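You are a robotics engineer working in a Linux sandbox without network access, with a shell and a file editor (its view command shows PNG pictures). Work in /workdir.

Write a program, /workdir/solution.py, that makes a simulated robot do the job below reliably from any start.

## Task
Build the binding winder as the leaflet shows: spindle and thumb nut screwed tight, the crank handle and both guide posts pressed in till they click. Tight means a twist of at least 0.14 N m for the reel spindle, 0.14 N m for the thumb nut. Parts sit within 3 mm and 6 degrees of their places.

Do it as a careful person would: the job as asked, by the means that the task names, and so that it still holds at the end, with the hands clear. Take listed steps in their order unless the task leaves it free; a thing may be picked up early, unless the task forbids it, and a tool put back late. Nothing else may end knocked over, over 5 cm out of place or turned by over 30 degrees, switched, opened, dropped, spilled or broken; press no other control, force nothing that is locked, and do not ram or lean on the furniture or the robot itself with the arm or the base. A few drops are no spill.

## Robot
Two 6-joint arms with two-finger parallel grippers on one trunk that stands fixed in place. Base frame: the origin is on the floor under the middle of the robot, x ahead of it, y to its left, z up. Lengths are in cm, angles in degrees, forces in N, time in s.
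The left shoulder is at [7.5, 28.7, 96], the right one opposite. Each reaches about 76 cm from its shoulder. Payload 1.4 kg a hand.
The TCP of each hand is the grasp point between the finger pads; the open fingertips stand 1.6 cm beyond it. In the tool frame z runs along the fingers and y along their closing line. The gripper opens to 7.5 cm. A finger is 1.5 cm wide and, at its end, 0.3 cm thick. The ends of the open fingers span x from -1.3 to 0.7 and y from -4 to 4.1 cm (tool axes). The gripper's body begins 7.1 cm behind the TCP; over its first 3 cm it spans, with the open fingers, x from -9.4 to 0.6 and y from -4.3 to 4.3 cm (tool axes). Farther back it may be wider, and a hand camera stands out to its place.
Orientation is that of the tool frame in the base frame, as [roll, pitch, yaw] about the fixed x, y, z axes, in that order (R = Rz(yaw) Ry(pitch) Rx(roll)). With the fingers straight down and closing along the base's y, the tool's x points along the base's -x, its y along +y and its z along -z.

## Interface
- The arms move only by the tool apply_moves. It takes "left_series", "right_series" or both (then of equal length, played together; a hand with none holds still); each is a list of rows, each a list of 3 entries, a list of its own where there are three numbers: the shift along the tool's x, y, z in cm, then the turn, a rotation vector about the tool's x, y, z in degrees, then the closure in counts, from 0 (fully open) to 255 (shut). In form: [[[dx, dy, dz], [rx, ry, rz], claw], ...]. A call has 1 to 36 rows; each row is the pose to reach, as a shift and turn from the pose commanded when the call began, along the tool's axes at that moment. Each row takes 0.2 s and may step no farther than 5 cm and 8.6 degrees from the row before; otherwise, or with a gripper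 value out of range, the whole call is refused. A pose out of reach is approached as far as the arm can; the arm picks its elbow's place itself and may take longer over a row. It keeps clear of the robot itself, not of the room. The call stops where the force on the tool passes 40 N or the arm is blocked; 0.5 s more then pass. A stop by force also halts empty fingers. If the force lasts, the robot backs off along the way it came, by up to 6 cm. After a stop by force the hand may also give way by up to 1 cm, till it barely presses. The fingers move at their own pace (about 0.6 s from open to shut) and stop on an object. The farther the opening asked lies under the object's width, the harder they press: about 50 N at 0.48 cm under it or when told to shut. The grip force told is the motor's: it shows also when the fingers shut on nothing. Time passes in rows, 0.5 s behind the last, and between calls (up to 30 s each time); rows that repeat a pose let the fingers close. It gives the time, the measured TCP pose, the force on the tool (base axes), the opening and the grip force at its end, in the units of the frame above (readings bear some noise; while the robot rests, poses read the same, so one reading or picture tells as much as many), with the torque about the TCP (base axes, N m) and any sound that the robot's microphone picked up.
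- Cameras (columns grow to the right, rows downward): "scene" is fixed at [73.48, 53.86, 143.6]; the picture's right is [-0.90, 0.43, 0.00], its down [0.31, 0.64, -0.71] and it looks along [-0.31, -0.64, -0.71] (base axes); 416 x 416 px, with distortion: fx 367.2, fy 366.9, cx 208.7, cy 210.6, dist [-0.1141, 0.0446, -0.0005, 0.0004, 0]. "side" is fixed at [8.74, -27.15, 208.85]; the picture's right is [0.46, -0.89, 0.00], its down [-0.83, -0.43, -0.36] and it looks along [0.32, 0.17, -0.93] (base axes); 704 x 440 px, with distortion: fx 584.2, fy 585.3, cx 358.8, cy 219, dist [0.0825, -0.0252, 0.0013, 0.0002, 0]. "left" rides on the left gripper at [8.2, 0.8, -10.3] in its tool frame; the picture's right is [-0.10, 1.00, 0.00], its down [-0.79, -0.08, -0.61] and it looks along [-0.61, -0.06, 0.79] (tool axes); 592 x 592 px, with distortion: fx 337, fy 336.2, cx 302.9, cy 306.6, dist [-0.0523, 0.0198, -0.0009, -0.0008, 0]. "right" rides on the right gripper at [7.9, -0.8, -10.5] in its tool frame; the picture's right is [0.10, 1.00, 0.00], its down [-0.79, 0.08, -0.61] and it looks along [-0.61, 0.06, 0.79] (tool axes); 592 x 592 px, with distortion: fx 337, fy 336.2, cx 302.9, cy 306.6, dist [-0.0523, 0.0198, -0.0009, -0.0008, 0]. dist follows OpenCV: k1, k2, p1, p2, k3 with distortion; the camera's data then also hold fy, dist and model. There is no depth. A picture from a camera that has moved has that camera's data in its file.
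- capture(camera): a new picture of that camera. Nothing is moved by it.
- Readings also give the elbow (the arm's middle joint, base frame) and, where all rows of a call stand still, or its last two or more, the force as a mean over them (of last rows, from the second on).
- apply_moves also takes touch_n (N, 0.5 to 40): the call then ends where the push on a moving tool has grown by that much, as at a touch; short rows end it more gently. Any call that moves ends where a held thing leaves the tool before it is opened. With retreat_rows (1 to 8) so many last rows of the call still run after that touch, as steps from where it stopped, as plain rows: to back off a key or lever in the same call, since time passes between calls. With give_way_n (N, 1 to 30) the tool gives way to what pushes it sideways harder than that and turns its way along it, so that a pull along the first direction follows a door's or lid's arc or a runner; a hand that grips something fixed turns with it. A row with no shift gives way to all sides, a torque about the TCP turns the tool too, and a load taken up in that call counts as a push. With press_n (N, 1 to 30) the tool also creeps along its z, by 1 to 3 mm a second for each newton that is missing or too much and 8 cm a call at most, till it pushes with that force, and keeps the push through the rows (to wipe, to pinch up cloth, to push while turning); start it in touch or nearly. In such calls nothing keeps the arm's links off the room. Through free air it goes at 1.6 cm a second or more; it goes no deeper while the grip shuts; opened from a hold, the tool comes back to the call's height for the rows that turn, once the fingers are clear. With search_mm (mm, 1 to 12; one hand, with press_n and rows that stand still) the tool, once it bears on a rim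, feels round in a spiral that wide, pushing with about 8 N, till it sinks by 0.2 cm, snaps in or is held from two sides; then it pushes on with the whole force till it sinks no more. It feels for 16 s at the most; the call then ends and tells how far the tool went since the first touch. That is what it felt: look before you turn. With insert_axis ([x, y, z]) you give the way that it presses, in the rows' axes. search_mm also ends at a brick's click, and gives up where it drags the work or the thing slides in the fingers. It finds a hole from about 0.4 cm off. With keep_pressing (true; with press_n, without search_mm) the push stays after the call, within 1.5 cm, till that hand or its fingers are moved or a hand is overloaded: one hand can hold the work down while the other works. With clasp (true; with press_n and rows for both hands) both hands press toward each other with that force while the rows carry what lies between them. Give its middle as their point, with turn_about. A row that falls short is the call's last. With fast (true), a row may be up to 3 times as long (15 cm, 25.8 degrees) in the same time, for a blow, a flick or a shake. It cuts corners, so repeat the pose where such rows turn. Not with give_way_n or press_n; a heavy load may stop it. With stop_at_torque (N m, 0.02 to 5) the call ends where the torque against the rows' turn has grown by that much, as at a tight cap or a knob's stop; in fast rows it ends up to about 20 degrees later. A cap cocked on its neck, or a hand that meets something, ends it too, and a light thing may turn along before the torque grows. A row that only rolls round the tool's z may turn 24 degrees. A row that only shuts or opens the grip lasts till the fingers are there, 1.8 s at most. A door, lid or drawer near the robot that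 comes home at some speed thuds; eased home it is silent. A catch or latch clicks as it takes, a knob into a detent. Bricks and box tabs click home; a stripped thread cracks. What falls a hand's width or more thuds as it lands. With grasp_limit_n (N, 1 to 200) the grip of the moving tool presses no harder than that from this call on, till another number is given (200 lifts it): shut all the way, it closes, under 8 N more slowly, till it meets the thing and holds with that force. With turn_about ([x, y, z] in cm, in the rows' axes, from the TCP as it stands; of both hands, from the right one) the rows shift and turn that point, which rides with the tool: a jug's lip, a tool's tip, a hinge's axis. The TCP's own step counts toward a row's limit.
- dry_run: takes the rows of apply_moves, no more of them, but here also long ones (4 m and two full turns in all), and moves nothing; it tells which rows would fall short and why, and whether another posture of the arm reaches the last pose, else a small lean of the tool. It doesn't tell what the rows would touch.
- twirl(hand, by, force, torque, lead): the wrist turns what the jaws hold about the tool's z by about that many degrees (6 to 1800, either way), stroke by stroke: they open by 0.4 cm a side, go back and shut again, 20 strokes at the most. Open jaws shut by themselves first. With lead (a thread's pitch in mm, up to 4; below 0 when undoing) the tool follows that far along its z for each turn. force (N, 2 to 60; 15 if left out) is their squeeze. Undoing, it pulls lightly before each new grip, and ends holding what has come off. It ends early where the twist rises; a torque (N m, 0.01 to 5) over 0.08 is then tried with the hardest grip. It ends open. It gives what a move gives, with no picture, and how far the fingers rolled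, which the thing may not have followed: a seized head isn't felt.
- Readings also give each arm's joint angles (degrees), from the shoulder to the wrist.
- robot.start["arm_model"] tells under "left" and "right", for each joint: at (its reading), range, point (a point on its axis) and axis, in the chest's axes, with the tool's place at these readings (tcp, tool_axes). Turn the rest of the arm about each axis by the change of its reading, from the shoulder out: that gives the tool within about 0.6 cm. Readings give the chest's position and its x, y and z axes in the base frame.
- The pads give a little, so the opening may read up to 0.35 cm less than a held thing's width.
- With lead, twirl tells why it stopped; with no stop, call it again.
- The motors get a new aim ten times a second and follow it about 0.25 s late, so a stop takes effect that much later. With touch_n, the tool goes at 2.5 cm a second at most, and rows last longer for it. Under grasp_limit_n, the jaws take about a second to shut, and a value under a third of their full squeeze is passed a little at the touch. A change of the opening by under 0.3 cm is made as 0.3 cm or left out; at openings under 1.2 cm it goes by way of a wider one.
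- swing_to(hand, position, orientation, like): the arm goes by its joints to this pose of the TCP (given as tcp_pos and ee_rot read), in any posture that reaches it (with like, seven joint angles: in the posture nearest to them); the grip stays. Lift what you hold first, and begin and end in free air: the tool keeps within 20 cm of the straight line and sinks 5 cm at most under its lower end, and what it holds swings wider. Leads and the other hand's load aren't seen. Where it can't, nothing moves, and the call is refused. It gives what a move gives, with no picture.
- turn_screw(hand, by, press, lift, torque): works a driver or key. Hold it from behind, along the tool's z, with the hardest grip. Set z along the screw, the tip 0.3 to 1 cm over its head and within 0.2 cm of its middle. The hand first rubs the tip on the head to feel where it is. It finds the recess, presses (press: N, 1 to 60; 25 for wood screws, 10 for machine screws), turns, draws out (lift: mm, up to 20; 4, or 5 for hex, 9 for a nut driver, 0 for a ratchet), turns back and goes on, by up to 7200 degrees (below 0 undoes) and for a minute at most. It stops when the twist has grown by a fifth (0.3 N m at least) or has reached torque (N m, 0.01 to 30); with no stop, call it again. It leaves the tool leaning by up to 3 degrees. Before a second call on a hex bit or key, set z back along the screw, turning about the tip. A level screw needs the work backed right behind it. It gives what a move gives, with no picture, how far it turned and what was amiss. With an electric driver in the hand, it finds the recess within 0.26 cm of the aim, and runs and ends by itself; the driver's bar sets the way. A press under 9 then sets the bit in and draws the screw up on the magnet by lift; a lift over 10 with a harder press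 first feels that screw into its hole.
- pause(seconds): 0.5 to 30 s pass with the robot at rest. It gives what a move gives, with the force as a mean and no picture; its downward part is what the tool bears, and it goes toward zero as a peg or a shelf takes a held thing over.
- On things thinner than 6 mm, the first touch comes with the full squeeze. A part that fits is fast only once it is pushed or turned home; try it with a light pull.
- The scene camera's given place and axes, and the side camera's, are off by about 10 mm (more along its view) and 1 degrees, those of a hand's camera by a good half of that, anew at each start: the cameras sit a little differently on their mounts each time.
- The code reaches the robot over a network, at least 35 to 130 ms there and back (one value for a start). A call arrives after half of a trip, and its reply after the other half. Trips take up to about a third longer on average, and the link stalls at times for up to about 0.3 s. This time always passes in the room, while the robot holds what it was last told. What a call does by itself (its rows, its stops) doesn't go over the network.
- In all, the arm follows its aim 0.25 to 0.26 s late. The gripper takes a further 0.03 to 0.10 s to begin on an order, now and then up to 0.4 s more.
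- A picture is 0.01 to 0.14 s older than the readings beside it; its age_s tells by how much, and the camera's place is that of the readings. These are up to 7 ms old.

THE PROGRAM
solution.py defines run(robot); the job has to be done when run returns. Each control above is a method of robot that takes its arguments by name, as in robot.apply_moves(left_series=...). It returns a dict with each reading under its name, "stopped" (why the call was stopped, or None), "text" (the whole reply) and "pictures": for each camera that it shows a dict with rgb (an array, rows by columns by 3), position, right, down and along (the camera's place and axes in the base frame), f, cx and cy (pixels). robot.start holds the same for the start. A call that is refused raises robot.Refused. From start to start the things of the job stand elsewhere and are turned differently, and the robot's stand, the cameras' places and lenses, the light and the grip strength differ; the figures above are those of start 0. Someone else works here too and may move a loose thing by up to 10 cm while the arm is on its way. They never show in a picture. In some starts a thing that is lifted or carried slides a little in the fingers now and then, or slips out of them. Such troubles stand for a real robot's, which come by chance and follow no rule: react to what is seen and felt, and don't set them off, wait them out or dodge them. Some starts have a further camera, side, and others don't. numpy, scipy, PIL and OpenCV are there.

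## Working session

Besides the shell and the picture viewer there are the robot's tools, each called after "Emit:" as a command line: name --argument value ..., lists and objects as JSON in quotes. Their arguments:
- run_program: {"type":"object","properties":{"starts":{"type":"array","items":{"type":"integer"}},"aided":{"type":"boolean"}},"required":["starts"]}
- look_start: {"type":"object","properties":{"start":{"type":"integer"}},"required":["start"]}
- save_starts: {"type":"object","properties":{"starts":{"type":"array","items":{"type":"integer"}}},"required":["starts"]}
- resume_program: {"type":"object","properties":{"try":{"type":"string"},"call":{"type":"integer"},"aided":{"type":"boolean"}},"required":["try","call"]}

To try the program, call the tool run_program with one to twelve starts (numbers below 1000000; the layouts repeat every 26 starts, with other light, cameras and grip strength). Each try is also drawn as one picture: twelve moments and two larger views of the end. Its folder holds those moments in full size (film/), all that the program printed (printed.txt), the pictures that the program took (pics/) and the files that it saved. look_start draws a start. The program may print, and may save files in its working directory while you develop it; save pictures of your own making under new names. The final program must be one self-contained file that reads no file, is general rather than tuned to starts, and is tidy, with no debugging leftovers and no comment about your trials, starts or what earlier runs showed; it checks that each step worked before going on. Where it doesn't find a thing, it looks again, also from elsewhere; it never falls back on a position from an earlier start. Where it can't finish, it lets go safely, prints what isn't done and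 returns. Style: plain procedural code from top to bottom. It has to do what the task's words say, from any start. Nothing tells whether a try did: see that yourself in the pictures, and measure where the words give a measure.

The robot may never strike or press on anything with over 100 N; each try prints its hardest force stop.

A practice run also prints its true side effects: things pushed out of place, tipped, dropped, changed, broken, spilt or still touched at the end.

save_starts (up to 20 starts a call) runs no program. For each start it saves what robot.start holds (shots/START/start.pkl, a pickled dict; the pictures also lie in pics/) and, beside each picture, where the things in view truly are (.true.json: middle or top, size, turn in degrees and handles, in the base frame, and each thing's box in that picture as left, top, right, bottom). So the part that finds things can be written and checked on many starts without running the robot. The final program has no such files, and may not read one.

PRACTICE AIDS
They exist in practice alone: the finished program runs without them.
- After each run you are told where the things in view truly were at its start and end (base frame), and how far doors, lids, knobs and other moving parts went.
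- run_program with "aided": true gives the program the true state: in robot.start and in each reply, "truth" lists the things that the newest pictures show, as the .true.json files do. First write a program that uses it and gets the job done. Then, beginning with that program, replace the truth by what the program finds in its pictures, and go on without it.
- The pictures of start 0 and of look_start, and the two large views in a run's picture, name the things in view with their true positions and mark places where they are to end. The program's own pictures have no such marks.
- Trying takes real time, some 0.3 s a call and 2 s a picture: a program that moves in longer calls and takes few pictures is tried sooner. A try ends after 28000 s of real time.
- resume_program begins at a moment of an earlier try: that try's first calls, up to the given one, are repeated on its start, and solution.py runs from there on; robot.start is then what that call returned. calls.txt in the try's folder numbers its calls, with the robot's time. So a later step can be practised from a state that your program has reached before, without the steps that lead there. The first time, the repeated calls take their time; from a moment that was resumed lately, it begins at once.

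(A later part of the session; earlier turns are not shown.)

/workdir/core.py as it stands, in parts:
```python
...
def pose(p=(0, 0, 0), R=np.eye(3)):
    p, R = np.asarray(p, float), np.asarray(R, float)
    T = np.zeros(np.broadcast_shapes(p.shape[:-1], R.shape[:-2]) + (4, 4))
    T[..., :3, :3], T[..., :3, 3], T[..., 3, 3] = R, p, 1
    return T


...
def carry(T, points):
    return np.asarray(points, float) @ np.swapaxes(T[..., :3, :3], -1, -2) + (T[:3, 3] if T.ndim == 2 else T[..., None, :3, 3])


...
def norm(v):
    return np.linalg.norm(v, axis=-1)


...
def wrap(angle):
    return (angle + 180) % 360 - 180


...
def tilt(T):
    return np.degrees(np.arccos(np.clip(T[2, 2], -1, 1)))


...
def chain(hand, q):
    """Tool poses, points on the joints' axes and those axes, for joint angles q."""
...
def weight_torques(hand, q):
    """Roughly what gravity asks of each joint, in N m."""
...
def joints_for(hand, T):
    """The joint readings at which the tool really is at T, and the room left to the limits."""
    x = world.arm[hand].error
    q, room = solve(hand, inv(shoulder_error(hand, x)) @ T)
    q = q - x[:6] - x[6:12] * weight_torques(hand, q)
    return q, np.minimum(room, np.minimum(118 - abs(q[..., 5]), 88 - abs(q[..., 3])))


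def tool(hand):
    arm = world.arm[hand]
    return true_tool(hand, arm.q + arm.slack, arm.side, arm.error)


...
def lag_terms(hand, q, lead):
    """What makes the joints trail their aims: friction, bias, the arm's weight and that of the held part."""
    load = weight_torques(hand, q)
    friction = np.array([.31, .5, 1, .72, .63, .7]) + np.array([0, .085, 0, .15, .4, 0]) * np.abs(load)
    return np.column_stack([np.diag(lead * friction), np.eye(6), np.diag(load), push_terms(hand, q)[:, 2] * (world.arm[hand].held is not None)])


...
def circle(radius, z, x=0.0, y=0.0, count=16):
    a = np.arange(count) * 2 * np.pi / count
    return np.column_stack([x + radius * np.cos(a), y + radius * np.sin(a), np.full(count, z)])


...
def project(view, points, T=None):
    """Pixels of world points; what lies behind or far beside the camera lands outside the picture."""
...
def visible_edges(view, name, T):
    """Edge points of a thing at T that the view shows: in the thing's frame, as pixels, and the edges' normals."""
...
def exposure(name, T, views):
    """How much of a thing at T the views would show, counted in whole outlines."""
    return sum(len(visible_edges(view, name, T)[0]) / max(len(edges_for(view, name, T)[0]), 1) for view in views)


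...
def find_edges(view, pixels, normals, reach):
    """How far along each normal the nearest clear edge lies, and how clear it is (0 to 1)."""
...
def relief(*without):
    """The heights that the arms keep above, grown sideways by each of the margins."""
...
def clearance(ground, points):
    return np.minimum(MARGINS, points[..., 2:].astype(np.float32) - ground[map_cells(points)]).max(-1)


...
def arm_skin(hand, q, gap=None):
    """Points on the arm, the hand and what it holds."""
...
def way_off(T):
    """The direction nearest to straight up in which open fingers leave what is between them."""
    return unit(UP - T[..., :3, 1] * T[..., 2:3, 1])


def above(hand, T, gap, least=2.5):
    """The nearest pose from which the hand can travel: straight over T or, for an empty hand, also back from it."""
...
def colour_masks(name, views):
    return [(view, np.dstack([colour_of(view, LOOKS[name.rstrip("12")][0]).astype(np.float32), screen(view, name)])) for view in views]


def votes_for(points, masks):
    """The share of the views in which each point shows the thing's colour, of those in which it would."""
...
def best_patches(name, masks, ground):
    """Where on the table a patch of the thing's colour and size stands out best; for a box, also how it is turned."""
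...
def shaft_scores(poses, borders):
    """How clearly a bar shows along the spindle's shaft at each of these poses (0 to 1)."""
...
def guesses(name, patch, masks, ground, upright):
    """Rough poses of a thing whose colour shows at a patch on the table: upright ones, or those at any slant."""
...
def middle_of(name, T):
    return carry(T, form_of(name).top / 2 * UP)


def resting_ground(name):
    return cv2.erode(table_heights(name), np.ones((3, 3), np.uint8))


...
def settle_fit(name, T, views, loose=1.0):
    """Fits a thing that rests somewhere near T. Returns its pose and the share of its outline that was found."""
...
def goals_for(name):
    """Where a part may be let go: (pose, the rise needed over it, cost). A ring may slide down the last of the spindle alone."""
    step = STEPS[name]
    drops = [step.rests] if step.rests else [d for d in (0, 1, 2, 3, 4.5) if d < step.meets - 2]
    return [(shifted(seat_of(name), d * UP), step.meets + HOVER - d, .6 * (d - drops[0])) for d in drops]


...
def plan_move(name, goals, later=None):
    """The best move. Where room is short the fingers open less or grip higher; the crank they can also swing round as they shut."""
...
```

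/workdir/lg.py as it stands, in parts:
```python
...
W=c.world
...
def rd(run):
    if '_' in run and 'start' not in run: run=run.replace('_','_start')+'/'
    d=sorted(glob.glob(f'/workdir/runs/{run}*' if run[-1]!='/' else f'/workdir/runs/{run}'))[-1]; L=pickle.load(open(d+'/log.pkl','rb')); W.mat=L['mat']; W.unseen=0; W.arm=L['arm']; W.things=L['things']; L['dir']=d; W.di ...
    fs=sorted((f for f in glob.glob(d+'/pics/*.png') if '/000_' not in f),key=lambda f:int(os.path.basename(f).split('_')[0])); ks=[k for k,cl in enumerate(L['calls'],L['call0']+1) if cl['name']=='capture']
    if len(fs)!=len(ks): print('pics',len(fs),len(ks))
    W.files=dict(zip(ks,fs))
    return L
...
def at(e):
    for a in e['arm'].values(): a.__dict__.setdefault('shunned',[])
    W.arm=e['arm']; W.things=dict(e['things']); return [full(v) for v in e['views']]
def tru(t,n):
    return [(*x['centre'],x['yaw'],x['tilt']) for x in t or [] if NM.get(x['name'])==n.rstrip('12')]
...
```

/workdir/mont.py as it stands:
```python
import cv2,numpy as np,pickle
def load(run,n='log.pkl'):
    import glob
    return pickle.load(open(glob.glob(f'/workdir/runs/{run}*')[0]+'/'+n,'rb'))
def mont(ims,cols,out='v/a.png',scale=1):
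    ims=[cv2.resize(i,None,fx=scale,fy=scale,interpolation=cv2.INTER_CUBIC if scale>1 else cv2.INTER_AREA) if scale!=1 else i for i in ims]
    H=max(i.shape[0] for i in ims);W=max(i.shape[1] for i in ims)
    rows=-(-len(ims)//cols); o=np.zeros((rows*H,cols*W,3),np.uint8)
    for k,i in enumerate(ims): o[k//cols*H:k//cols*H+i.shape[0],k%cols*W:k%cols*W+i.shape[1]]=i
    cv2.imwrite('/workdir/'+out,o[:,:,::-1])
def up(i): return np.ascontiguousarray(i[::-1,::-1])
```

```bash
cd /workdir && cat > t22.py <<'E'
from lg import *
for run in sys.argv[1:]:
    L=rd(run); last={}; rows={}
    for e in L['log']:
        w=e['text'].split()
        if w[0]=='strokes' and w[1] in('spindle','nut'):
            key=(w[1],e['call']); rows[key]=[]; t=tru(e['truth'],w[1]); last=t[0][3]
        if w[0]=='stroke' and w[1] in('spindle','nut'):
            t=tru(e['truth'],w[1]); by=float(w[2]); d=c.wrap(t[0][3]-last-by); last=t[0][3]
            rows[key].append('%d%s'%(100*float(w[3]),'*' if abs(d)>12 else ''))
        if w[0]=='firm':
            rows[key].append('F%d'%(100*float(w[4])))
    for k,v in rows.items(): print(run[4:],k[0][:3],' '.join(v))
E
python3 t22.py 028_3 028_4 028_5 028_6 028_8 028_9 028_12 028_13 028_15 028_19 027_1 027_2 027_7 027_10 027_11 027_16 027_17
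```

```text
3 spi 14 13 14 20 16 13 12 12 14 10 11 11 13 15 9 8 12 8 15* 13* 14* 7*
3 spi F22 F25
3 nut 16 19 18 17 12 16 17 18 16 17 18 17 15 14 16 14 14 17 11* 13* 10* 16*
3 nut F70
4 spi 5 8 7 8 7 5 7 5 8 9 6 12* 18* 17*
4 spi F25 F10 F27
4 nut 6 5 5 8 7 7 5 4 4 5 7 27 15*
4 nut 19* 23*
4 nut F68
5 spi 3 8 7 9 5 11 7 3 6 8 3 15* 17* 18*
5 spi F22 F30
5 nut 7 12 8 7 5 11 8 5 7 9 4 4 20* 18*
5 nut F26
6 spi 17 12 16 15 11 15 11 10 11 11 13 13 14 16 11 25* 27* 23* 25*
6 spi F21 F25
6 nut 15 12 15 12 15 18 11 8 14 10 13 12 20 18 13 12 17 14 13* 19* 27* 18*
6 nut F28
8 spi 13 15 15 15 17 13 12 13 15 14 16 10 16 18 13 20 13 14 19* 20* 19* 21* 23*
8 spi F27
8 nut 14 17 17 13 15 15 15 16 17 17 17 14 15 17 17 18 11 13 13* 18* 18* 18*
8 nut F24 F23
9 spi 18 21 21 18 18 18 20 24 21 19 19 14 20 15 21 21 17 18 19 18 17 24 20 21 21* 27* 22* 59* 22* 36*
9 spi F22 F26
9 nut 15 16 14 15 17 15 14 21 17 19 16 16 15 9 18 21 15 13 14 14 14 17 16 17 13 14 15 17 14 12 14 16 17 17 12 17 11 15 13 13 18 17 13 15 37 31* 17* 16* 17* 11* 18* 18* 19*
9 nut F27
12 spi 8 7 9 9 8 8 6 10 9 3 11 14* 13* 14*
12 spi F26
12 nut 6 10 8 7 4 7 8 7 7 10 10 23 17* 20*
12 nut F53
13 spi 5 7 6 8 10 8 3 9 4 8 6 14* 14* 13*
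13 spi F16 F17
13 nut 9 12 10 12 11 11 10 10 10 7 9 9 9 8 5 14* 15* 16*
13 nut F17 F21
15 spi 15 10 11 12 11 10 15 13 15 14 15 13 13 8 14 12* 22* 16* 15*
15 spi F28
15 nut 14 13 16 12 11 13 17 14 13 15 19 10 13 13 14 13 18 11 23* 16*
15 nut 24* 25* 22* 22*
15 nut F22 F23
19 spi 12 8 9 8 8 7 8 7 5 9 9 14* 16* 18*
19 spi F15 F21 F31
19 nut 5 11 7 6 10 7 9 7 4 11 4 6 18* 15*
19 nut F24 F15 F24 F25
1 spi 14 18 15 16 14 11 11 12 15 18 14 12 12 14 10 26* 28* 28* 23*
1 spi F25 F27
1 nut 14 20 19 14 15 18 12 17 15 14 17 14 17 22 15 17 15 19 24* 19* 20* 23*
1 nut F23 F8 F28
2 spi 17 19 21 16 25 19 18 19 19 20 20 16 20 16 19 16 21 15 17 23* 27* 25* 25* 21*
2 spi F22 F59
2 nut 14 14 18 19 17 17 14 16 15 15 15 17 19 18 19 16 18 17 18 20 16 21 15 26 20* 24* 15* 24* 24*
2 nut F27
7 spi 17 15 12 11 12 12 11 12 10 6 11 7 9 10 9 9 12 13 7* 14* 4* 3*
7 spi F10 F21 F23
7 nut 16 14 20 19 15 16 19 15 12 10 18 20 14 11 13 15 16 16* 15* 16*
7 nut F27
10 spi 13 17 19 17 9 12 13 13 17 19 12 15 12 12 12 8 7 11 13* 9* 16* 21*
10 spi F19 F28
10 nut 18 13 17 15 17 14 18 17 16 16 19 17 18 23 18 18 20 17 11 13 24* 25* 27* 22*
10 nut F69
11 spi 8 6 8 13 7 7 8 6 7 3 7 13* 16* 15*
11 spi F23 F28
11 nut 13 11 14 12 13 13 8 14 11 11 9 13 9 12 13 25* 22* 14*
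11 nut F19 F22
16 spi 16 19 15 18 17 14 18 18 18 13 18 17 16 19 15 14 16 15 26* 23* 26* 11*
16 spi F28
16 nut 18 18 18 16 13 17 14 14 18 19 17 19 16 14 16 16 17 16 26 20* 21* 18*
16 nut F27
17 spi 8 8 8 6 8 9 5 10 9 11 5 18* 19*
17 spi F27
17 nut 10 13 8 9 7 11 11 10 8 9 10 8 10 10 15* 20* 21*
17 nut F27
```

```bash
cd /workdir && cat > t23.py <<'E'
from lg import *
for run in sys.argv[1:]:
    L=rd(run); tot={}; asked={}; first={}
    for e in L['log']:
        w=e['text'].split()
        if w[0]=='strokes' and w[1] in('spindle','nut'):
            t=tru(e['truth'],w[1]); last=t[0][3]; first.setdefault(w[1],(float(w[-1]),t[0][2]))
        if w[0]=='stroke' and w[1] in('spindle','nut'):
            t=tru(e['truth'],w[1]); by=float(w[2]); d=c.wrap(t[0][3]-last-by); 
            if abs(d)>12: d=(t[0][3]-last+10)%360-370-by if abs(by)<340 else d; d=d if d+by>by-15 else d+360
            last=t[0][3]; tot[w[1]]=tot.get(w[1],0)+by+d
            if abs(d)<12: asked[w[1]]=asked.get(w[1],0)+d
    print(run,{k:(round(v),round(asked[k]),first[k]) for k,v in tot.items()})
E
python3 t23.py 028_3 028_4 028_5 028_6 028_8 028_9 028_12 028_13 028_15 028_19 027_1 027_2 027_7 027_10 027_11 027_16 027_17
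```

```text
028_3 {'spindle': (-2153, -6, (-2594.51, 83.8)), 'nut': (-2163, 3, (-2587.56, 89.4))}
028_4 {'spindle': (-2145, 29, (-2548.49, 83.8)), 'nut': (-2166, 36, (-2552.12, 89.4))}
028_5 {'spindle': (-2147, 20, (-2618.14, 83.8)), 'nut': (-2153, 9, (-2496.57, 89.4))}
028_6 {'spindle': (-2150, 15, (-2601.3, 83.8)), 'nut': (-2154, 15, (-2588.47, 89.4))}
028_8 {'spindle': (-2149, 5, (-2658.04, 83.8)), 'nut': (-2158, 21, (-2555.02, 89.4))}
028_9 {'spindle': (-2145, 42, (-2688.97, 83.8)), 'nut': (-2162, 66, (-2613.72, 89.4))}
028_12 {'spindle': (-2144, 18, (-2547.57, 83.8)), 'nut': (-2168, 31, (-2547.41, 89.4))}
028_13 {'spindle': (-2142, 23, (-2629.8, 83.8)), 'nut': (-2150, 42, (-2494.18, 89.4))}
028_15 {'spindle': (-2148, 18, (-2637.64, 83.8)), 'nut': (-2154, 17, (-2661.55, 89.4))}
028_19 {'spindle': (-2143, 28, (-2562.31, 83.8)), 'nut': (-2150, 17, (-2475.17, 89.4))}
027_1 {'spindle': (-2148, 19, (-2585.09, 83.8)), 'nut': (-2161, 6, (-2617.54, 89.4))}
027_2 {'spindle': (-2154, 6, (-2613.9, 83.8)), 'nut': (-2150, 3, (-2586.64, 89.4))}
027_7 {'spindle': (-2149, 3, (-2603.99, 83.8)), 'nut': (-2150, 131, (-2561.83, 89.4))}
027_10 {'spindle': (-2152, -16, (-2570.49, 83.8)), 'nut': (-2166, 46, (-2584.79, 89.4))}
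027_11 {'spindle': (-2147, 5, (-2637.66, 83.8)), 'nut': (-2156, 13, (-2482.38, 89.4))}
027_16 {'spindle': (-2157, 8, (-2610.72, 83.8)), 'nut': (-2154, 37, (-2522.68, 89.4))}
027_17 {'spindle': (-2149, 5, (-2462.64, 83.8)), 'nut': (-2151, 5, (-2483.46, 89.4))}
```

```bash
cd /workdir && cat > t24.py <<'E'
from lg import *
L=rd(sys.argv[1]); call=int(sys.argv[2]); n=sys.argv[3]
e=[e for e in L['log'] if e['call']==call and e['views']][-1]
V=at(e); T=W.things[n]; ims=[]
for v in V[:3]:
    loc,px,nr=c.visible_edges(v,n,T); miss,clear=c.find_edges(v,px,nr,2)
    centre=c.middle_of(n,T); m=c.project(v,centre); r=7*v.K[0,0]/c.norm(centre-v.T[:3,3]); size=700
    s=size/2/r; M=np.array([[-s,0,size/2+s*m[0]],[0,-s,size/2+s*m[1]]]); o=cv2.warpAffine(v.rgb,M,(size,size),flags=cv2.INTER_CUBIC)
    for p,a,b in zip(px,miss,clear):
        col=(0,255,0) if b>.3 and abs(a)<1.2 else (255,255,0) if b>.3 else (255,0,0)
        cv2.circle(o,tuple(np.rint((M@[*p,1])*16).astype(int).tolist()),30,col,-1,cv2.LINE_AA,4)
    ims.append(o)
mont(ims,len(ims))
E
python3 t24.py 028_14 48 spindle
```

```text
(no output)
```

View /workdir/v/a.png

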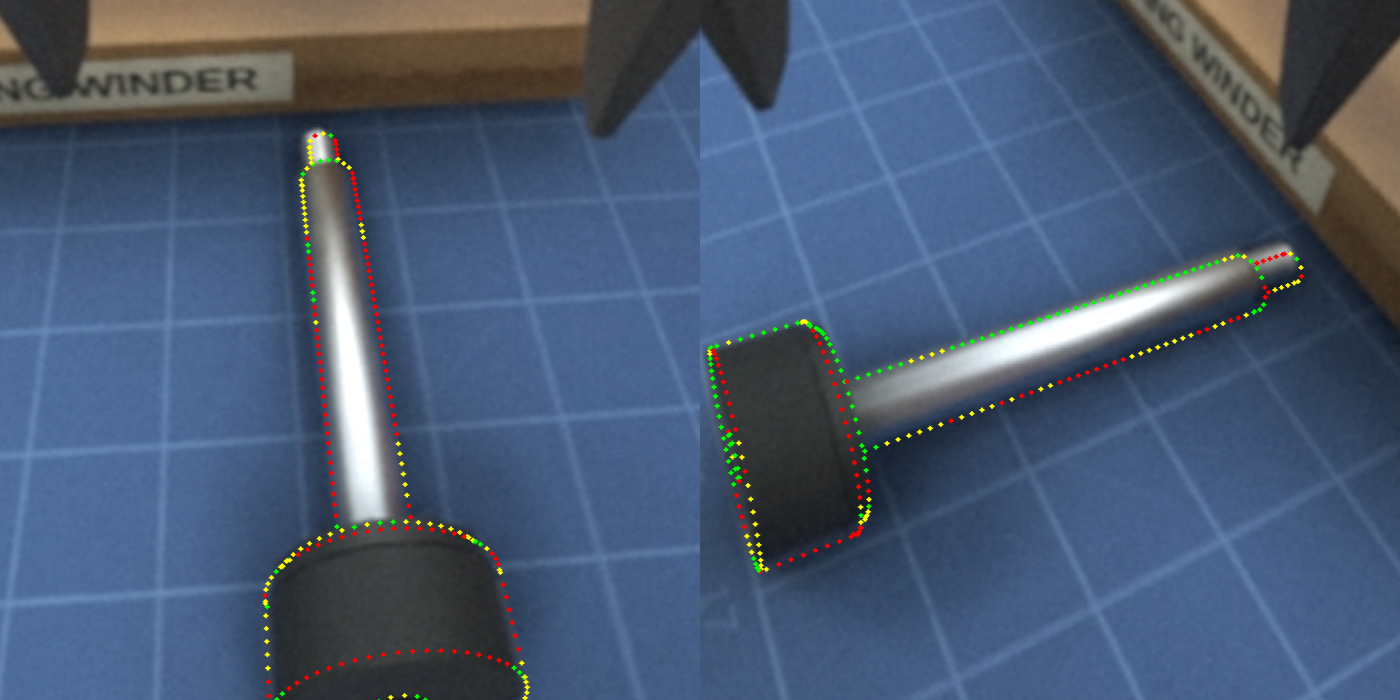

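```bash
cd /workdir && cat > t25.py <<'E'
from lg import *
for run in sys.argv[1:]:
    L=rd(run)
    for e in L['log']:
        if e['text'].startswith('confirm spindle'): break
    else: continue
    V=at(e); t=tru(e['truth'],'spindle')[0]; n='spindle'
    masks,ground=c.colour_masks(n,V),c.resting_ground(n); out=[]
    for patch in c.best_patches(n,masks,ground)[:3]:
        for T in c.guesses(n,patch,masks,ground,False)[:2]:
            T,share=c.settle_fit(n,T,V); share*=min(1,c.exposure(n,T,V)/.7)
            B=[(v,m) for v,m in masks]
            head=c.carry(T,np.vstack([c.circle(1.2,.9,count=8),[0,0,.9]]))
            black=c.votes_for(head,masks).mean()
            sh=c.shaft_scores(T[None],B)[0]
            ok=c.norm(c.middle_of(n,T)[:2]-t[:2])<1.8 and abs(c.tilt(T)-t[4])<15
            out.append((ok,share,black,sh))
    tr=[o for o in out if o[0]]; fa=sorted([o for o in out if not o[0]],key=lambda o:-o[1])[:2]
    f=lambda o:'%.2f b%.2f s%.2f'%o[1:]
    print(run,'conf',e['text'].split()[2],'| T',[f(o) for o in tr[:1]],'| F',[f(o) for o in fa],flush=True)
E
(python3 t25.py 028_3 028_4 028_5 028_6 028_8 028_9 028_12 028_13 028_14 028_15 > o1.txt &  python3 t25.py 028_18 028_19 027_0 027_1 027_2 027_7 027_10 027_11 027_16 027_17 > o2.txt; wait); cat o1.txt o2.txt
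```

```text
028_3 conf 0.64 | T ['0.37 b0.75 s0.87'] | F ['0.27 b0.71 s0.53', '0.25 b0.73 s0.63']
028_4 conf 0.58 | T ['0.59 b0.74 s0.97'] | F ['0.19 b0.67 s0.11', '0.17 b0.26 s0.35']
028_5 conf 0.52 | T ['0.51 b0.83 s0.96'] | F ['0.33 b0.83 s0.54', '0.11 b0.83 s0.15']
028_6 conf 0.68 | T ['0.68 b0.83 s0.89'] | F ['0.15 b0.82 s0.10']
028_8 conf 0.55 | T [] | F ['0.57 b0.83 s0.70', '0.55 b0.83 s0.70']
028_9 conf 0.62 | T ['0.62 b0.73 s0.94'] | F ['0.23 b0.19 s0.74', '0.22 b0.29 s0.04']
028_12 conf 0.53 | T ['0.53 b0.83 s0.62'] | F ['0.17 b0.65 s0.26', '0.10 b0.78 s0.62']
028_13 conf 0.59 | T ['0.59 b0.83 s0.81'] | F ['0.27 b0.83 s0.04']
028_14 conf 0.35 | T ['0.40 b0.83 s0.84'] | F ['0.30 b0.19 s0.11', '0.20 b0.09 s0.04']
028_15 conf 0.58 | T ['0.49 b0.83 s0.79'] | F ['0.26 b0.38 s0.22']
028_18 conf 0.64 | T ['0.62 b0.62 s0.92'] | F ['0.27 b0.31 s0.47', '0.26 b0.31 s0.12']
028_19 conf 0.61 | T ['0.59 b0.75 s0.82'] | F ['0.10 b0.62 s0.04', '0.00 b0.00 s0.00']
027_0 conf 0.45 | T ['0.53 b0.83 s0.46'] | F ['0.10 b0.83 s0.10']
027_1 conf 0.45 | T ['0.61 b0.83 s0.66'] | F ['0.35 b0.09 s0.69', '0.27 b0.15 s0.46']
027_2 conf 0.65 | T ['0.64 b0.78 s0.91'] | F ['0.39 b0.37 s0.71', '0.36 b0.40 s0.63']
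027_7 conf 0.56 | T ['0.57 b0.83 s0.96'] | F ['0.26 b0.69 s0.10', '0.23 b0.60 s0.19']
027_10 conf 0.62 | T ['0.63 b0.80 s0.58'] | F ['0.18 b0.83 s0.03', '0.16 b0.83 s0.42']
027_11 conf 0.57 | T ['0.59 b0.62 s0.80'] | F ['0.31 b0.19 s0.00', '0.13 b0.08 s0.15']
027_16 conf 0.54 | T ['0.28 b0.76 s0.07'] | F ['0.54 b0.74 s0.58', '0.12 b0.78 s0.34']
027_17 conf 0.53 | T ['0.53 b0.83 s0.94'] | F ['0.51 b0.00 s0.50', '0.42 b0.00 s0.50']
```

```bash
cd /workdir && python3 lg.py 028_5 t 72 84 guess | cut -c1-150; python3 lg.py 028_5 c 76 84 spindle | cut -c1-150; python3 lg.py 028_5 t 505 600 guess,base,carrier | cut -c1-150; python3 lg.py 028_5 c 508 517 crank | cut -c1-150; python3 lg.py 028_3 t 218 226 guess | cut -c1-150
```

```text
81 at spindle -1 [-1.39 2.93 -.69 -.1 -.1 1.04]
82 badgap spindle .00 T(40.0 12.7 75.5 -57 97)
82 TROUBLE spindle the fingers did not get the spindle T(40.0 12.7 75.5 -57 97)
76 apply l 241.7 [37.33, 12.79, 77.62] 2.76   [(40.0, 12.7, 75.5, -57.0, 97)]
77 apply l 242.9 [37.34, 12.8, 77.6] 2.76   [(40.0, 12.7, 75.5, -57.0, 97)]
78 apply l 244.2 [37.35, 12.78, 77.6] 2.76   [(40.0, 12.7, 75.5, -57.0, 97)]
79 apply l 245.4 [37.36, 12.77, 77.6] 2.76   [(40.0, 12.7, 75.5, -57.0, 97)]
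80 apply l 246.7 [37.37, 12.77, 77.6] 2.76   [(40.0, 12.7, 75.5, -57.0, 97)]
81 apply l 247.9 [37.4, 12.79, 77.6] 2.73   [(40.0, 12.7, 75.5, -57.0, 97)]
82 apply l 250.2 [37.9, 11.86, 77.62] 0.0   [(40.0, 12.7, 75.5, -57.0, 97)]
83 swing l 251.1 [37.86, 11.79, 77.85] 0.0   [(40.0, 12.7, 75.5, -57.0, 97)]
84 apply l 252.3 [37.86, 11.82, 77.86] 2.79   [(40.1, 12.6, 75.5, -57.0, 98)]
508 confirm crank .50 [.04 -.02 .53 .01 -.02 .01] T(58.2 -19.5 75.1 -49 84)
508 find_in crank .74 T(58.2 -19.5 75.1 -49 84)
512 confirm crank .74 [-.61 -1.58 -.46 -.01 -. .01] T(58.2 -19.5 75.1 -49 84)
512 plan crank right 90.00 2.40 3.40 True 8.05
515 approach crank .22 True [-.01 . .04 .05 .02 .] T(59.0 -19.8 75.2 -29 84)
515 TROUBLE crank the crank is no longer where it was T(59.0 -19.8 75.2 -29 84)
520 confirm base .83 [-.01 .04 .15 .09 . .] T(46.6 -3.0 76.3 -90 0)
522 confirm block .94 [-. -.01 .01 . .01 -.01] T(33.2 -26.5 75.2 -90 0)
526 confirm crank .20 [31.32 -7.74 -160.97 .81 4.34 -.06] T(60.3 -20.6 75.2 -7 84)
526 find_in crank .80 T(60.3 -20.6 75.2 -7 84)
530 confirm crank .74 [.25 .26 .34 . .01 -.01] T(60.3 -20.6 75.2 -7 84)
530 plan crank right 85.00 2.40 2.60 True 12.40
532 approach crank .75 True [-.01 .01 .05 .01 -. .] T(60.3 -20.6 75.2 -7 84)
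536 at crank 3 [-.31 -.35 -.17 -.05 .01 .01]
539 sight crank .00 .72 [-.01 1.61 .14 .02 -.01 -.04] 1.71 T(59.6 -20.1 77.4 -9 84)
542 sight crank .00 .78 [-.03 1.92 .55 .01 .03 -.05] 1.71 T(47.1 -12.0 92.1 2 4)
547 sight crank .00 .70 [-.01 .27 .23 -.03 .01 .03] 1.71 T(46.6 -12.2 90.1 2 4)
549 home crank 2 [.08 1.18 .35] T(46.7 -12.0 89.7 2 4)
552 sight crank .00 .84 [-. .51 -.05 .04 -. -.07] 1.71 T(46.9 -12.0 89.2 2 5)
552 rim crank .72 .10 [.21 .68 .97] [-.9 -2.1 3.9] T(46.9 -12.0 89.2 2 5)
552 TROUBLE crank out of reach T(46.9 -12.0 89.2 2 5)
557 sight crank .00 .77 [. -.23 -.09 -. -. .02] 1.71 T(46.9 -12.0 91.8 2 6)
561 confirm base .83 [-.03 -.01 .14 .05 -.01 -.] T(46.6 -3.0 76.3 -90 0)
561 confirm block 0 [. . . . . .] T(33.2 -26.5 75.2 -90 0)
564 sight crank .00 .74 [-.01 .95 .11 -.04 .01 -.04] 1.71 T(46.7 -11.8 91.4 82 5)
568 sight crank .00 .66 [.02 -2.12 -.04 -.04 -. .14] 1.74 T(46.8 -12.0 90.1 82 6)
573 home crank 5 [.06 1.03 1.42] T(46.9 -12.1 89.5 82 5)
576 sight crank .00 .65 [.01 -.29 -.27 .04 -.01 -.05] 1.74 T(47.2 -12.2 89.2 82 4)
576 rim crank .72 .10 [.35 .61 1.73] [-2.5 -1.8 3.7] T(47.2 -12.2 89.2 82 4)
576 TROUBLE crank out of reach T(47.2 -12.2 89.2 82 4)
581 sight crank .00 .80 [-.02 1.12 .23 -.01 .01 -.02] 1.74 T(46.9 -12.2 91.4 82 4)
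584 confirm base .87 [-.03 .01 -.1 .04 -.02 -.] T(46.6 -3.0 76.3 -90 0)
586 confirm block .98 [-.01 -.01 .12 .01 -.02 -.] T(33.2 -26.5 75.2 -90 0)
589 sight crank .00 .79 [-.01 .8 .12 .02 -. -.02] 1.74 T(46.8 -12.2 91.3 74 4)
593 sight crank .00 .69 [.03 -2.63 -.13 -.02 . .11] 1.74 T(46.7 -12.1 90.0 74 5)
599 home crank 6 [.03 .93 .92] T(46.9 -12.1 89.4 73 3)
508 captu None None     [(58.2, -19.5, 75.1, -49.0, 84)]
509 apply r 1557.1 [57.95, -18.28, 83.52] 7.47   [(58.2, -19.5, 75.1, -49.0, 84)]
510 captu None None     [(58.2, -19.5, 75.1, -49.0, 84)]
511 apply r 1562.3 [57.15, -19.23, 83.43] 7.47   [(58.2, -19.5, 75.1, -49.0, 84)]
512 captu None None     [(58.2, -19.5, 75.1, -49.0, 84)]
513 apply l 1570.4 [24.95, 47.09, 103.1] 7.5   [(58.2, -19.5, 75.1, -49.0, 84)]
514 apply r 1573.9 [56.71, -19.16, 77.39] 3.44   [(59.0, -19.8, 75.2, -29.0, 84)]
515 captu None None     [(59.0, -19.8, 75.2, -29.0, 84)]
516 swing r 1575.1 [56.55, -19.23, 77.31] 3.44   [(60.3, -20.6, 75.2, -7.0, 84)]
517 apply r 1577.0 [56.87, -19.61, 78.94] 3.44   [(60.3, -20.6, 75.2, -7.0, 84)]
220 base .95 [. -. -.1 -.05 .01 .] [np.True_]
220 inspect spindle .72 [.07 .13 .43] T(54.6 2.7 83.1 159 0)
220 DONE spindle T(54.6 2.7 83.1 159 0)
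222 confirm spacer .98 [. -.01 -. -.04 . .] T(35.5 32.1 74.7 69 0)
222 plan spacer right 52.50 .97 5.60 True 1.14
223 TROUBLE spacer no free way for the right arm T(35.5 32.1 74.7 69 0)
```

```bash
cd /workdir && python3 lg.py 028_5 t 44 104 guess | cut -c1-150; python3 lg.py 028_5 c 66 72 spindle | cut -c1-150;python3 lg.py 028_5 c 531 537 crank | cut -c1-150; python3 lg.py 028_5 p 67,68,69,515,532,561 4 0 400
```

```text
44 survey
44 find_in base .91
44 find_in block .76
44 find_in teal .76
44 find_in cream .80
44 find_in roll .97
44 find_in spacer .95
44 find_in nut .89
44 find_in spindle .59
44 find_in crank .60
48 confirm spindle .52 [-.86 -.72 -.09 -.04 .06 .01] T(56.9 -26.0 75.5 -58 98)
48 plan spindle right 115.00 4.00 2.80 False 8.77
50 approach spindle .57 True [-.03 .09 .29 .03 -.03 .01] T(56.9 -26.0 75.5 -58 98)
53 at spindle 2 [.01 .27 .15 . -.02 .]
56 sight spindle .00 .72 [.26 .76 .56 -.19 . .27] 1.08 T(56.7 -26.0 78.0 -57 98)
58 sight spindle .00 .81 [-.42 -.3 -.88 . -.01 .02] 1.08 T(38.9 13.5 78.3 -55 97)
59 down spindle .30 [.56 -.1 .02 -.03 .12 .25] T(39.4 13.4 76.2 -57 97)
65 confirm spindle .44 [-8.84 -6.67 2.03 -.06 .15 -.06] T(40.1 12.8 75.5 -57 97)
65 plan spindle left 70.00 4.00 2.80 True .87
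68 approach spindle .26 True [.02 -.02 .11 .01 -.05 -.] T(40.1 12.8 75.5 -57 97)
81 at spindle -1 [-1.39 2.93 -.69 -.1 -.1 1.04]
82 badgap spindle .00 T(40.0 12.7 75.5 -57 97)
82 TROUBLE spindle the fingers did not get the spindle T(40.0 12.7 75.5 -57 97)
88 confirm base .85 [.02 -.02 -.08 -.02 . .01] T(46.7 -3.0 76.3 -90 0)
90 confirm block .95 [-. -.02 -.2 .01 . -.] T(33.2 -26.5 75.2 -90 0)
94 confirm spindle .17 [-1. .66 .5 .04 -.1 .02] T(40.1 12.6 75.5 -57 98)
94 find_in spindle .54 T(40.1 12.6 75.5 -57 98)
98 confirm spindle .58 [.5 -.04 .58 .02 -.03 -.01] T(40.1 12.6 75.5 -57 98)
98 plan spindle left 75.00 6.50 2.80 True 4.26
101 approach spindle .44 True [.02 .03 .55 .02 -.01 -.] T(40.1 12.6 75.5 -57 98)
66 apply r 222.9 [24.97, -46.99, 103.12] 2.79   [(40.1, 12.8, 75.5, -57.0, 97)]
67 apply l 229.9 [37.58, 12.93, 80.65] 2.76   [(40.1, 12.8, 75.5, -57.0, 97)]
68 captu None None     [(40.1, 12.8, 75.5, -57.0, 97)]
69 apply l 232.8 [37.26, 12.8, 77.8] 2.76   [(40.1, 12.8, 75.5, -57.0, 97)]
70 apply l 234.1 [37.3, 12.85, 77.72] 2.76   [(40.1, 12.8, 75.5, -57.0, 97)]
71 apply l 235.3 [37.32, 12.85, 77.69] 2.76   [(40.1, 12.8, 75.5, -57.0, 97)]
72 apply l 236.6 [37.34, 12.89, 77.65] 2.76   [(40.1, 12.8, 75.5, -57.0, 97)]
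531 apply r 1627.1 [59.3, -18.86, 80.2] 2.64   [(60.3, -20.6, 75.2, -7.0, 84)]
532 captu None None     [(60.3, -20.6, 75.2, -7.0, 84)]
533 apply r 1630.0 [60.3, -19.74, 76.96] 2.64   [(60.3, -20.6, 75.2, -7.0, 84)]
534 apply r 1631.3 [60.4, -19.71, 76.44] 2.6   [(60.3, -20.6, 75.2, -7.0, 84)]
535 apply r 1632.6 [60.62, -19.63, 77.12] 2.64   [(60.3, -20.6, 75.1, -9.0, 84)]
536 apply r 1633.9 [60.16, -19.7, 76.56] 2.64   [(60.3, -20.6, 75.1, -9.0, 84)]
537 apply r 1635.6 [60.13, -19.69, 76.49] 1.71   [(60.3, -20.6, 75.1, -9.0, 84)]
```

View /workdir/v/a.png

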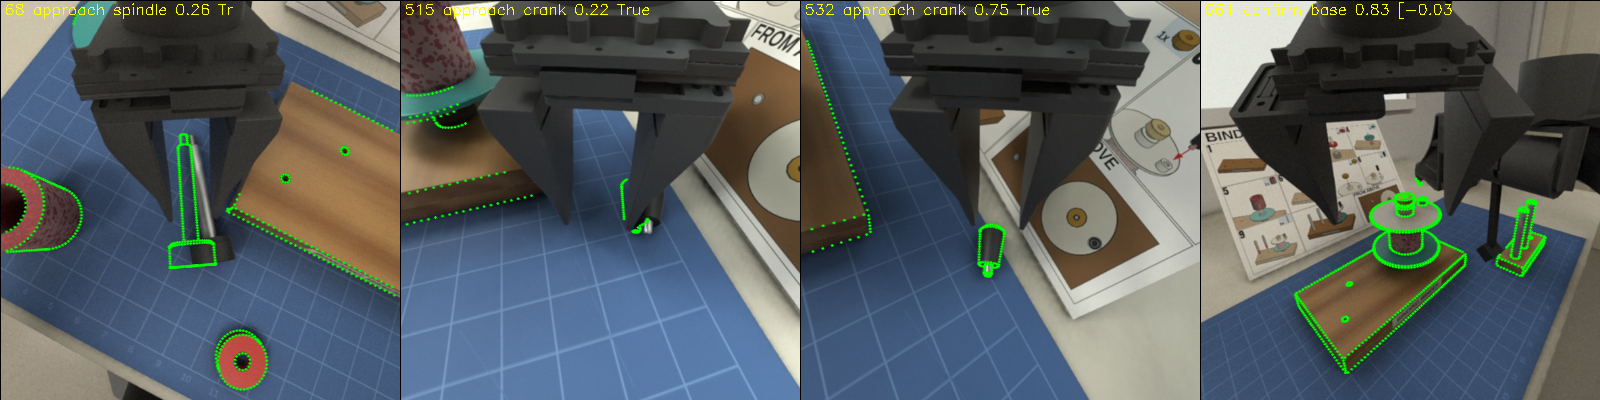

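```bash
cd /workdir && cat > t26.py <<'E'
from lg import *
L=rd('028_5'); e=[e for e in L['log'] if e['text'].startswith('plan crank')][0]; at(e); W.arms_apart=5.8
plan=c.plan_move('crank',c.goals_for('crank')); print(plan.hand,plan.hold.pitch,plan.cost)
T=W.things['crank']@plan.pick; print(T)
A=c.above(plan.hand,T,plan.hold.opening); print(A[:3,3]-T[:3,3])
steps=np.arange(0,5,.5); poses=c.pose(steps[:,None]*c.way_off(T))@T; q,room=c.joints_for(plan.hand,poses); g=c.relief()
print(room, c.clearance(g,c.arm_skin(plan.hand,q,plan.hold.opening)).min(-1))
cl=L['calls'][514-1]; print(cl['aim'],c.joints_for(plan.hand,A)[0],cl['reply']['right_joint angles'], cl['reply']['text'] if 'text' in cl['reply'] else '')
e=[e for e in L['log'] if e['text'].startswith('approach crank')][0]; at(e); print(c.tool('right')[:3,3]-T[:3,3],W.arm['right'].q)
E
python3 t26.py
```

```text
right 95.0 13.089357064363691
[[ -0.34  -0.94   0.09  58.68]
 [ -0.93   0.35   0.15 -17.59]
 [ -0.17  -0.03  -0.98  76.17]
 [  0.     0.     0.     1.  ]]
[-0.11  0.04  3.5 ]
[8.67 8.48 8.28 8.05 7.79 7.51 7.21 6.88 6.52 6.15] [0.17 0.5  0.5  0.5  0.5  0.8  1.29 1.79 2.25 2.25]
{'left': array([42.3 , -9.01, 98.9 , 72.6 ,  0.55, -0.62]), 'right': array([ 10.05,  49.86,  64.3 ,  43.28,  11.79, -27.14])} [ 13.11  67.16  40.78  61.99   8.78 -54.7 ] [14.5, 77.4, 0.0, 26.4, 72.9, 85.5, -53.6] 
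[-2.26 -0.52  0.45] [ 14.53  77.39  26.38  72.87   4.49 -53.61]
```

```bash
cd /workdir && sed -i "s/at(e); W.arms_apart=5.8/at(e); W.arms_apart=5.8; W.arm['right'].shunned=[]/; s/L\['calls'\]\[514-1\]/L['calls'][514]/" t26.py && python3 t26.py
```

```text
right 90.0 8.054592488781822
[[ -0.34  -0.94   0.06  58.71]
 [ -0.94   0.35   0.07 -17.51]
 [ -0.09  -0.03  -1.    76.18]
 [  0.     0.     0.     1.  ]]
[-0.11  0.04  3.5 ]
[2.56 2.39 2.2  1.98 1.74 1.47 1.18 0.87 0.53 0.17] [0.22 0.5  0.5  0.5  0.5  0.84 1.33 1.83 2.25 2.25]Traceback (most recent call last):
  File "/workdir/t26.py", line 8, in <module>
    cl=L['calls'][514]; print(cl['aim'],c.joints_for(plan.hand,A)[0],cl['reply']['right_joint angles'], cl['reply']['text'] if 'text' in cl['reply'] else '')
                                                                     ~~~~~~~~~~~^^^^^^^^^^^^^^^^^^^^^^
KeyError: 'right_joint angles'
```

```bash
cd /workdir && sed -i "s/L\['calls'\]\[514\]/L['calls'][513]/" t26.py && cat >> t26.py <<'E'
print([ (k,L['calls'][k]['aim']['right']) for k in (513,514,515)])
print([(k,v) for k,v in L['calls'][513]['reply'].items() if 'right' in k or 'reach' in k])
print(c.weight_torques('right',W.arm['right'].q),W.arm['right'].lag)
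E
python3 t26.py
```

```text
right 90.0 8.054592488781822
[[ -0.34  -0.94   0.06  58.71]
 [ -0.94   0.35   0.07 -17.51]
 [ -0.09  -0.03  -1.    76.18]
 [  0.     0.     0.     1.  ]]
[-0.11  0.04  3.5 ]
[2.56 2.39 2.2  1.98 1.74 1.47 1.18 0.87 0.53 0.17] [0.22 0.5  0.5  0.5  0.5  0.84 1.33 1.83 2.25 2.25]
{'left': array([42.3 , -9.01, 98.9 , 72.6 ,  0.55, -0.62]), 'right': array([ 10.05,  49.86,  64.3 ,  43.28,  11.79, -27.14])} [ 14.52  75.04  25.4   72.22   4.51 -53.55] [14.5, 77.4, 0.0, 26.4, 72.9, 85.5, -53.6] 
[-2.29 -0.6   0.44] [ 14.53  77.39  26.38  72.87   4.49 -53.61]
[(513, array([ 10.05,  49.86,  64.3 ,  43.28,  11.79, -27.14])), (514, array([ 14.89,  76.28,  24.71,  72.59,   3.92, -54.27])), (515, array([ 14.53,  77.39,  26.38,  72.87,   4.49, -53.61]))]
[('right_tcp_pos', [56.71, -19.16, 77.39]), ('right_ee_rot', [-179.9, 5.6, -111.7]), ('right_force', [7.9, 1.6, -1.7]), ('right_ft_torque', [0.02, 0.05, -0.03]), ('right_finger_gap', 3.44), ('right_grasp_force', 0.1), ('right_joint angles', [14.5, 77.4, 0.0, 26.4, 72.9, 85.5, -53.6]), ('right_elbow', [32.9, -22.99, 101.79]), ("right joints allow a turn about the tool's z of", [0.0, -60.0])]
[-0.   13.5   5.17 -0.02  0.09  0.  ] [ 1.13  0.92  0.8   0.81  0.84  1.08  0.01 -0.15 -0.07 -0.29 -0.    0.04  0.   -0.03  0.01 -0.01 -0.28  0.    0.28]
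```

```bash
cd /workdir && cat > t27.py <<'E'
from lg import *
R=[]
for run in sys.argv[1:]:
    L=rd(run)
    for i,e in enumerate(L['log']):
        w=e['text'].split()
        if w[0]=='approach':
            h=e['views'][0].hand; W.arm=e['arm']; a=W.arm[h]
            want=a.aim-c.lag_terms(h,a.q,a.lead)@a.lag
            d=c.chain(h,a.q)[0][:3,3]-c.chain(h,want)[0][:3,3]
            R.append((c.norm(d),run,e['call'],w[1],d,a.q[1:3],(a.q-want)[1:4],a.lead[1:4]))
R.sort(key=lambda r:-r[0]); print(len(R),np.percentile([r[0] for r in R],[50,90,97]))
for r in R[:14]: print(*r[1:])
E
python3 t27.py 028_{3,4,5,6,8,9,12,13,15,18,19} 027_{0,1,2,7,10,11,16,17}
```

```text
292 [0.13 0.38 0.7 ]
028_5 515 crank [-1.2  -0.31 -2.21] [77.39 26.38] [2.09 0.86 0.57] [ 1. -1.  1.]
027_0 359 nut [-1.37 -0.32 -1.71] [ 24.44 116.11] [1.42 1.02 1.06] [ 1.    0.02 -0.02]
027_0 410 nut [-0.4  -0.06 -1.55] [54.52 48.31] [ 1.67 -0.18  1.06] [ 1. -1.  1.]
028_5 101 spindle [ 0.03  0.24 -1.06] [57.48 70.71] [ 1.17  0.24 -1.2 ] [ 1. -1.  1.]
027_0 541 nut [-0.53 -0.26 -0.87] [39.89 67.43] [0.21 0.95 0.48] [ 1.  1. -1.]
028_3 204 spindle [-0.45 -0.46 -0.74] [44.66 97.5 ] [0.06 0.9  0.33] [ 1. -0. -0.]
027_2 185 spindle [-0.48 -0.08 -0.74] [56.   74.99] [0.15 0.69 0.29] [ 1. -0. -0.]
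027_10 233 spindle [-0.43  0.01 -0.74] [64.5  58.01] [0.22 0.66 0.05] [ 1. -0. -0.]
028_3 375 nut [-0.42  0.28 -0.64] [65.49 59.31] [0.22 0.33 0.68] [ 1.    0.01 -0.01]
027_17 206 spacer [-0.45 -0.28 -0.38] [ 37.38 102.69] [ 0.09  0.65 -0.04] [ 1.  0. -0.]
028_13 211 spacer [-0.36 -0.25 -0.43] [54.07 85.02] [ 0.02  0.68 -0.09] [ 1.   -0.01 -0.01]
028_5 230 spacer [-0.35  0.19 -0.47] [ 28.83 139.32] [0.38 0.32 0.14] [ 1.  1. -1.]
028_15 512 crank [-0.38 -0.26 -0.34] [59.66 50.32] [0.02 0.43 0.62] [-1.  1.  1.]
028_5 290 roll [0.25 0.42 0.27] [54.99 60.05] [-0.08  0.21 -1.51] [ 1. -1. -1.]
```

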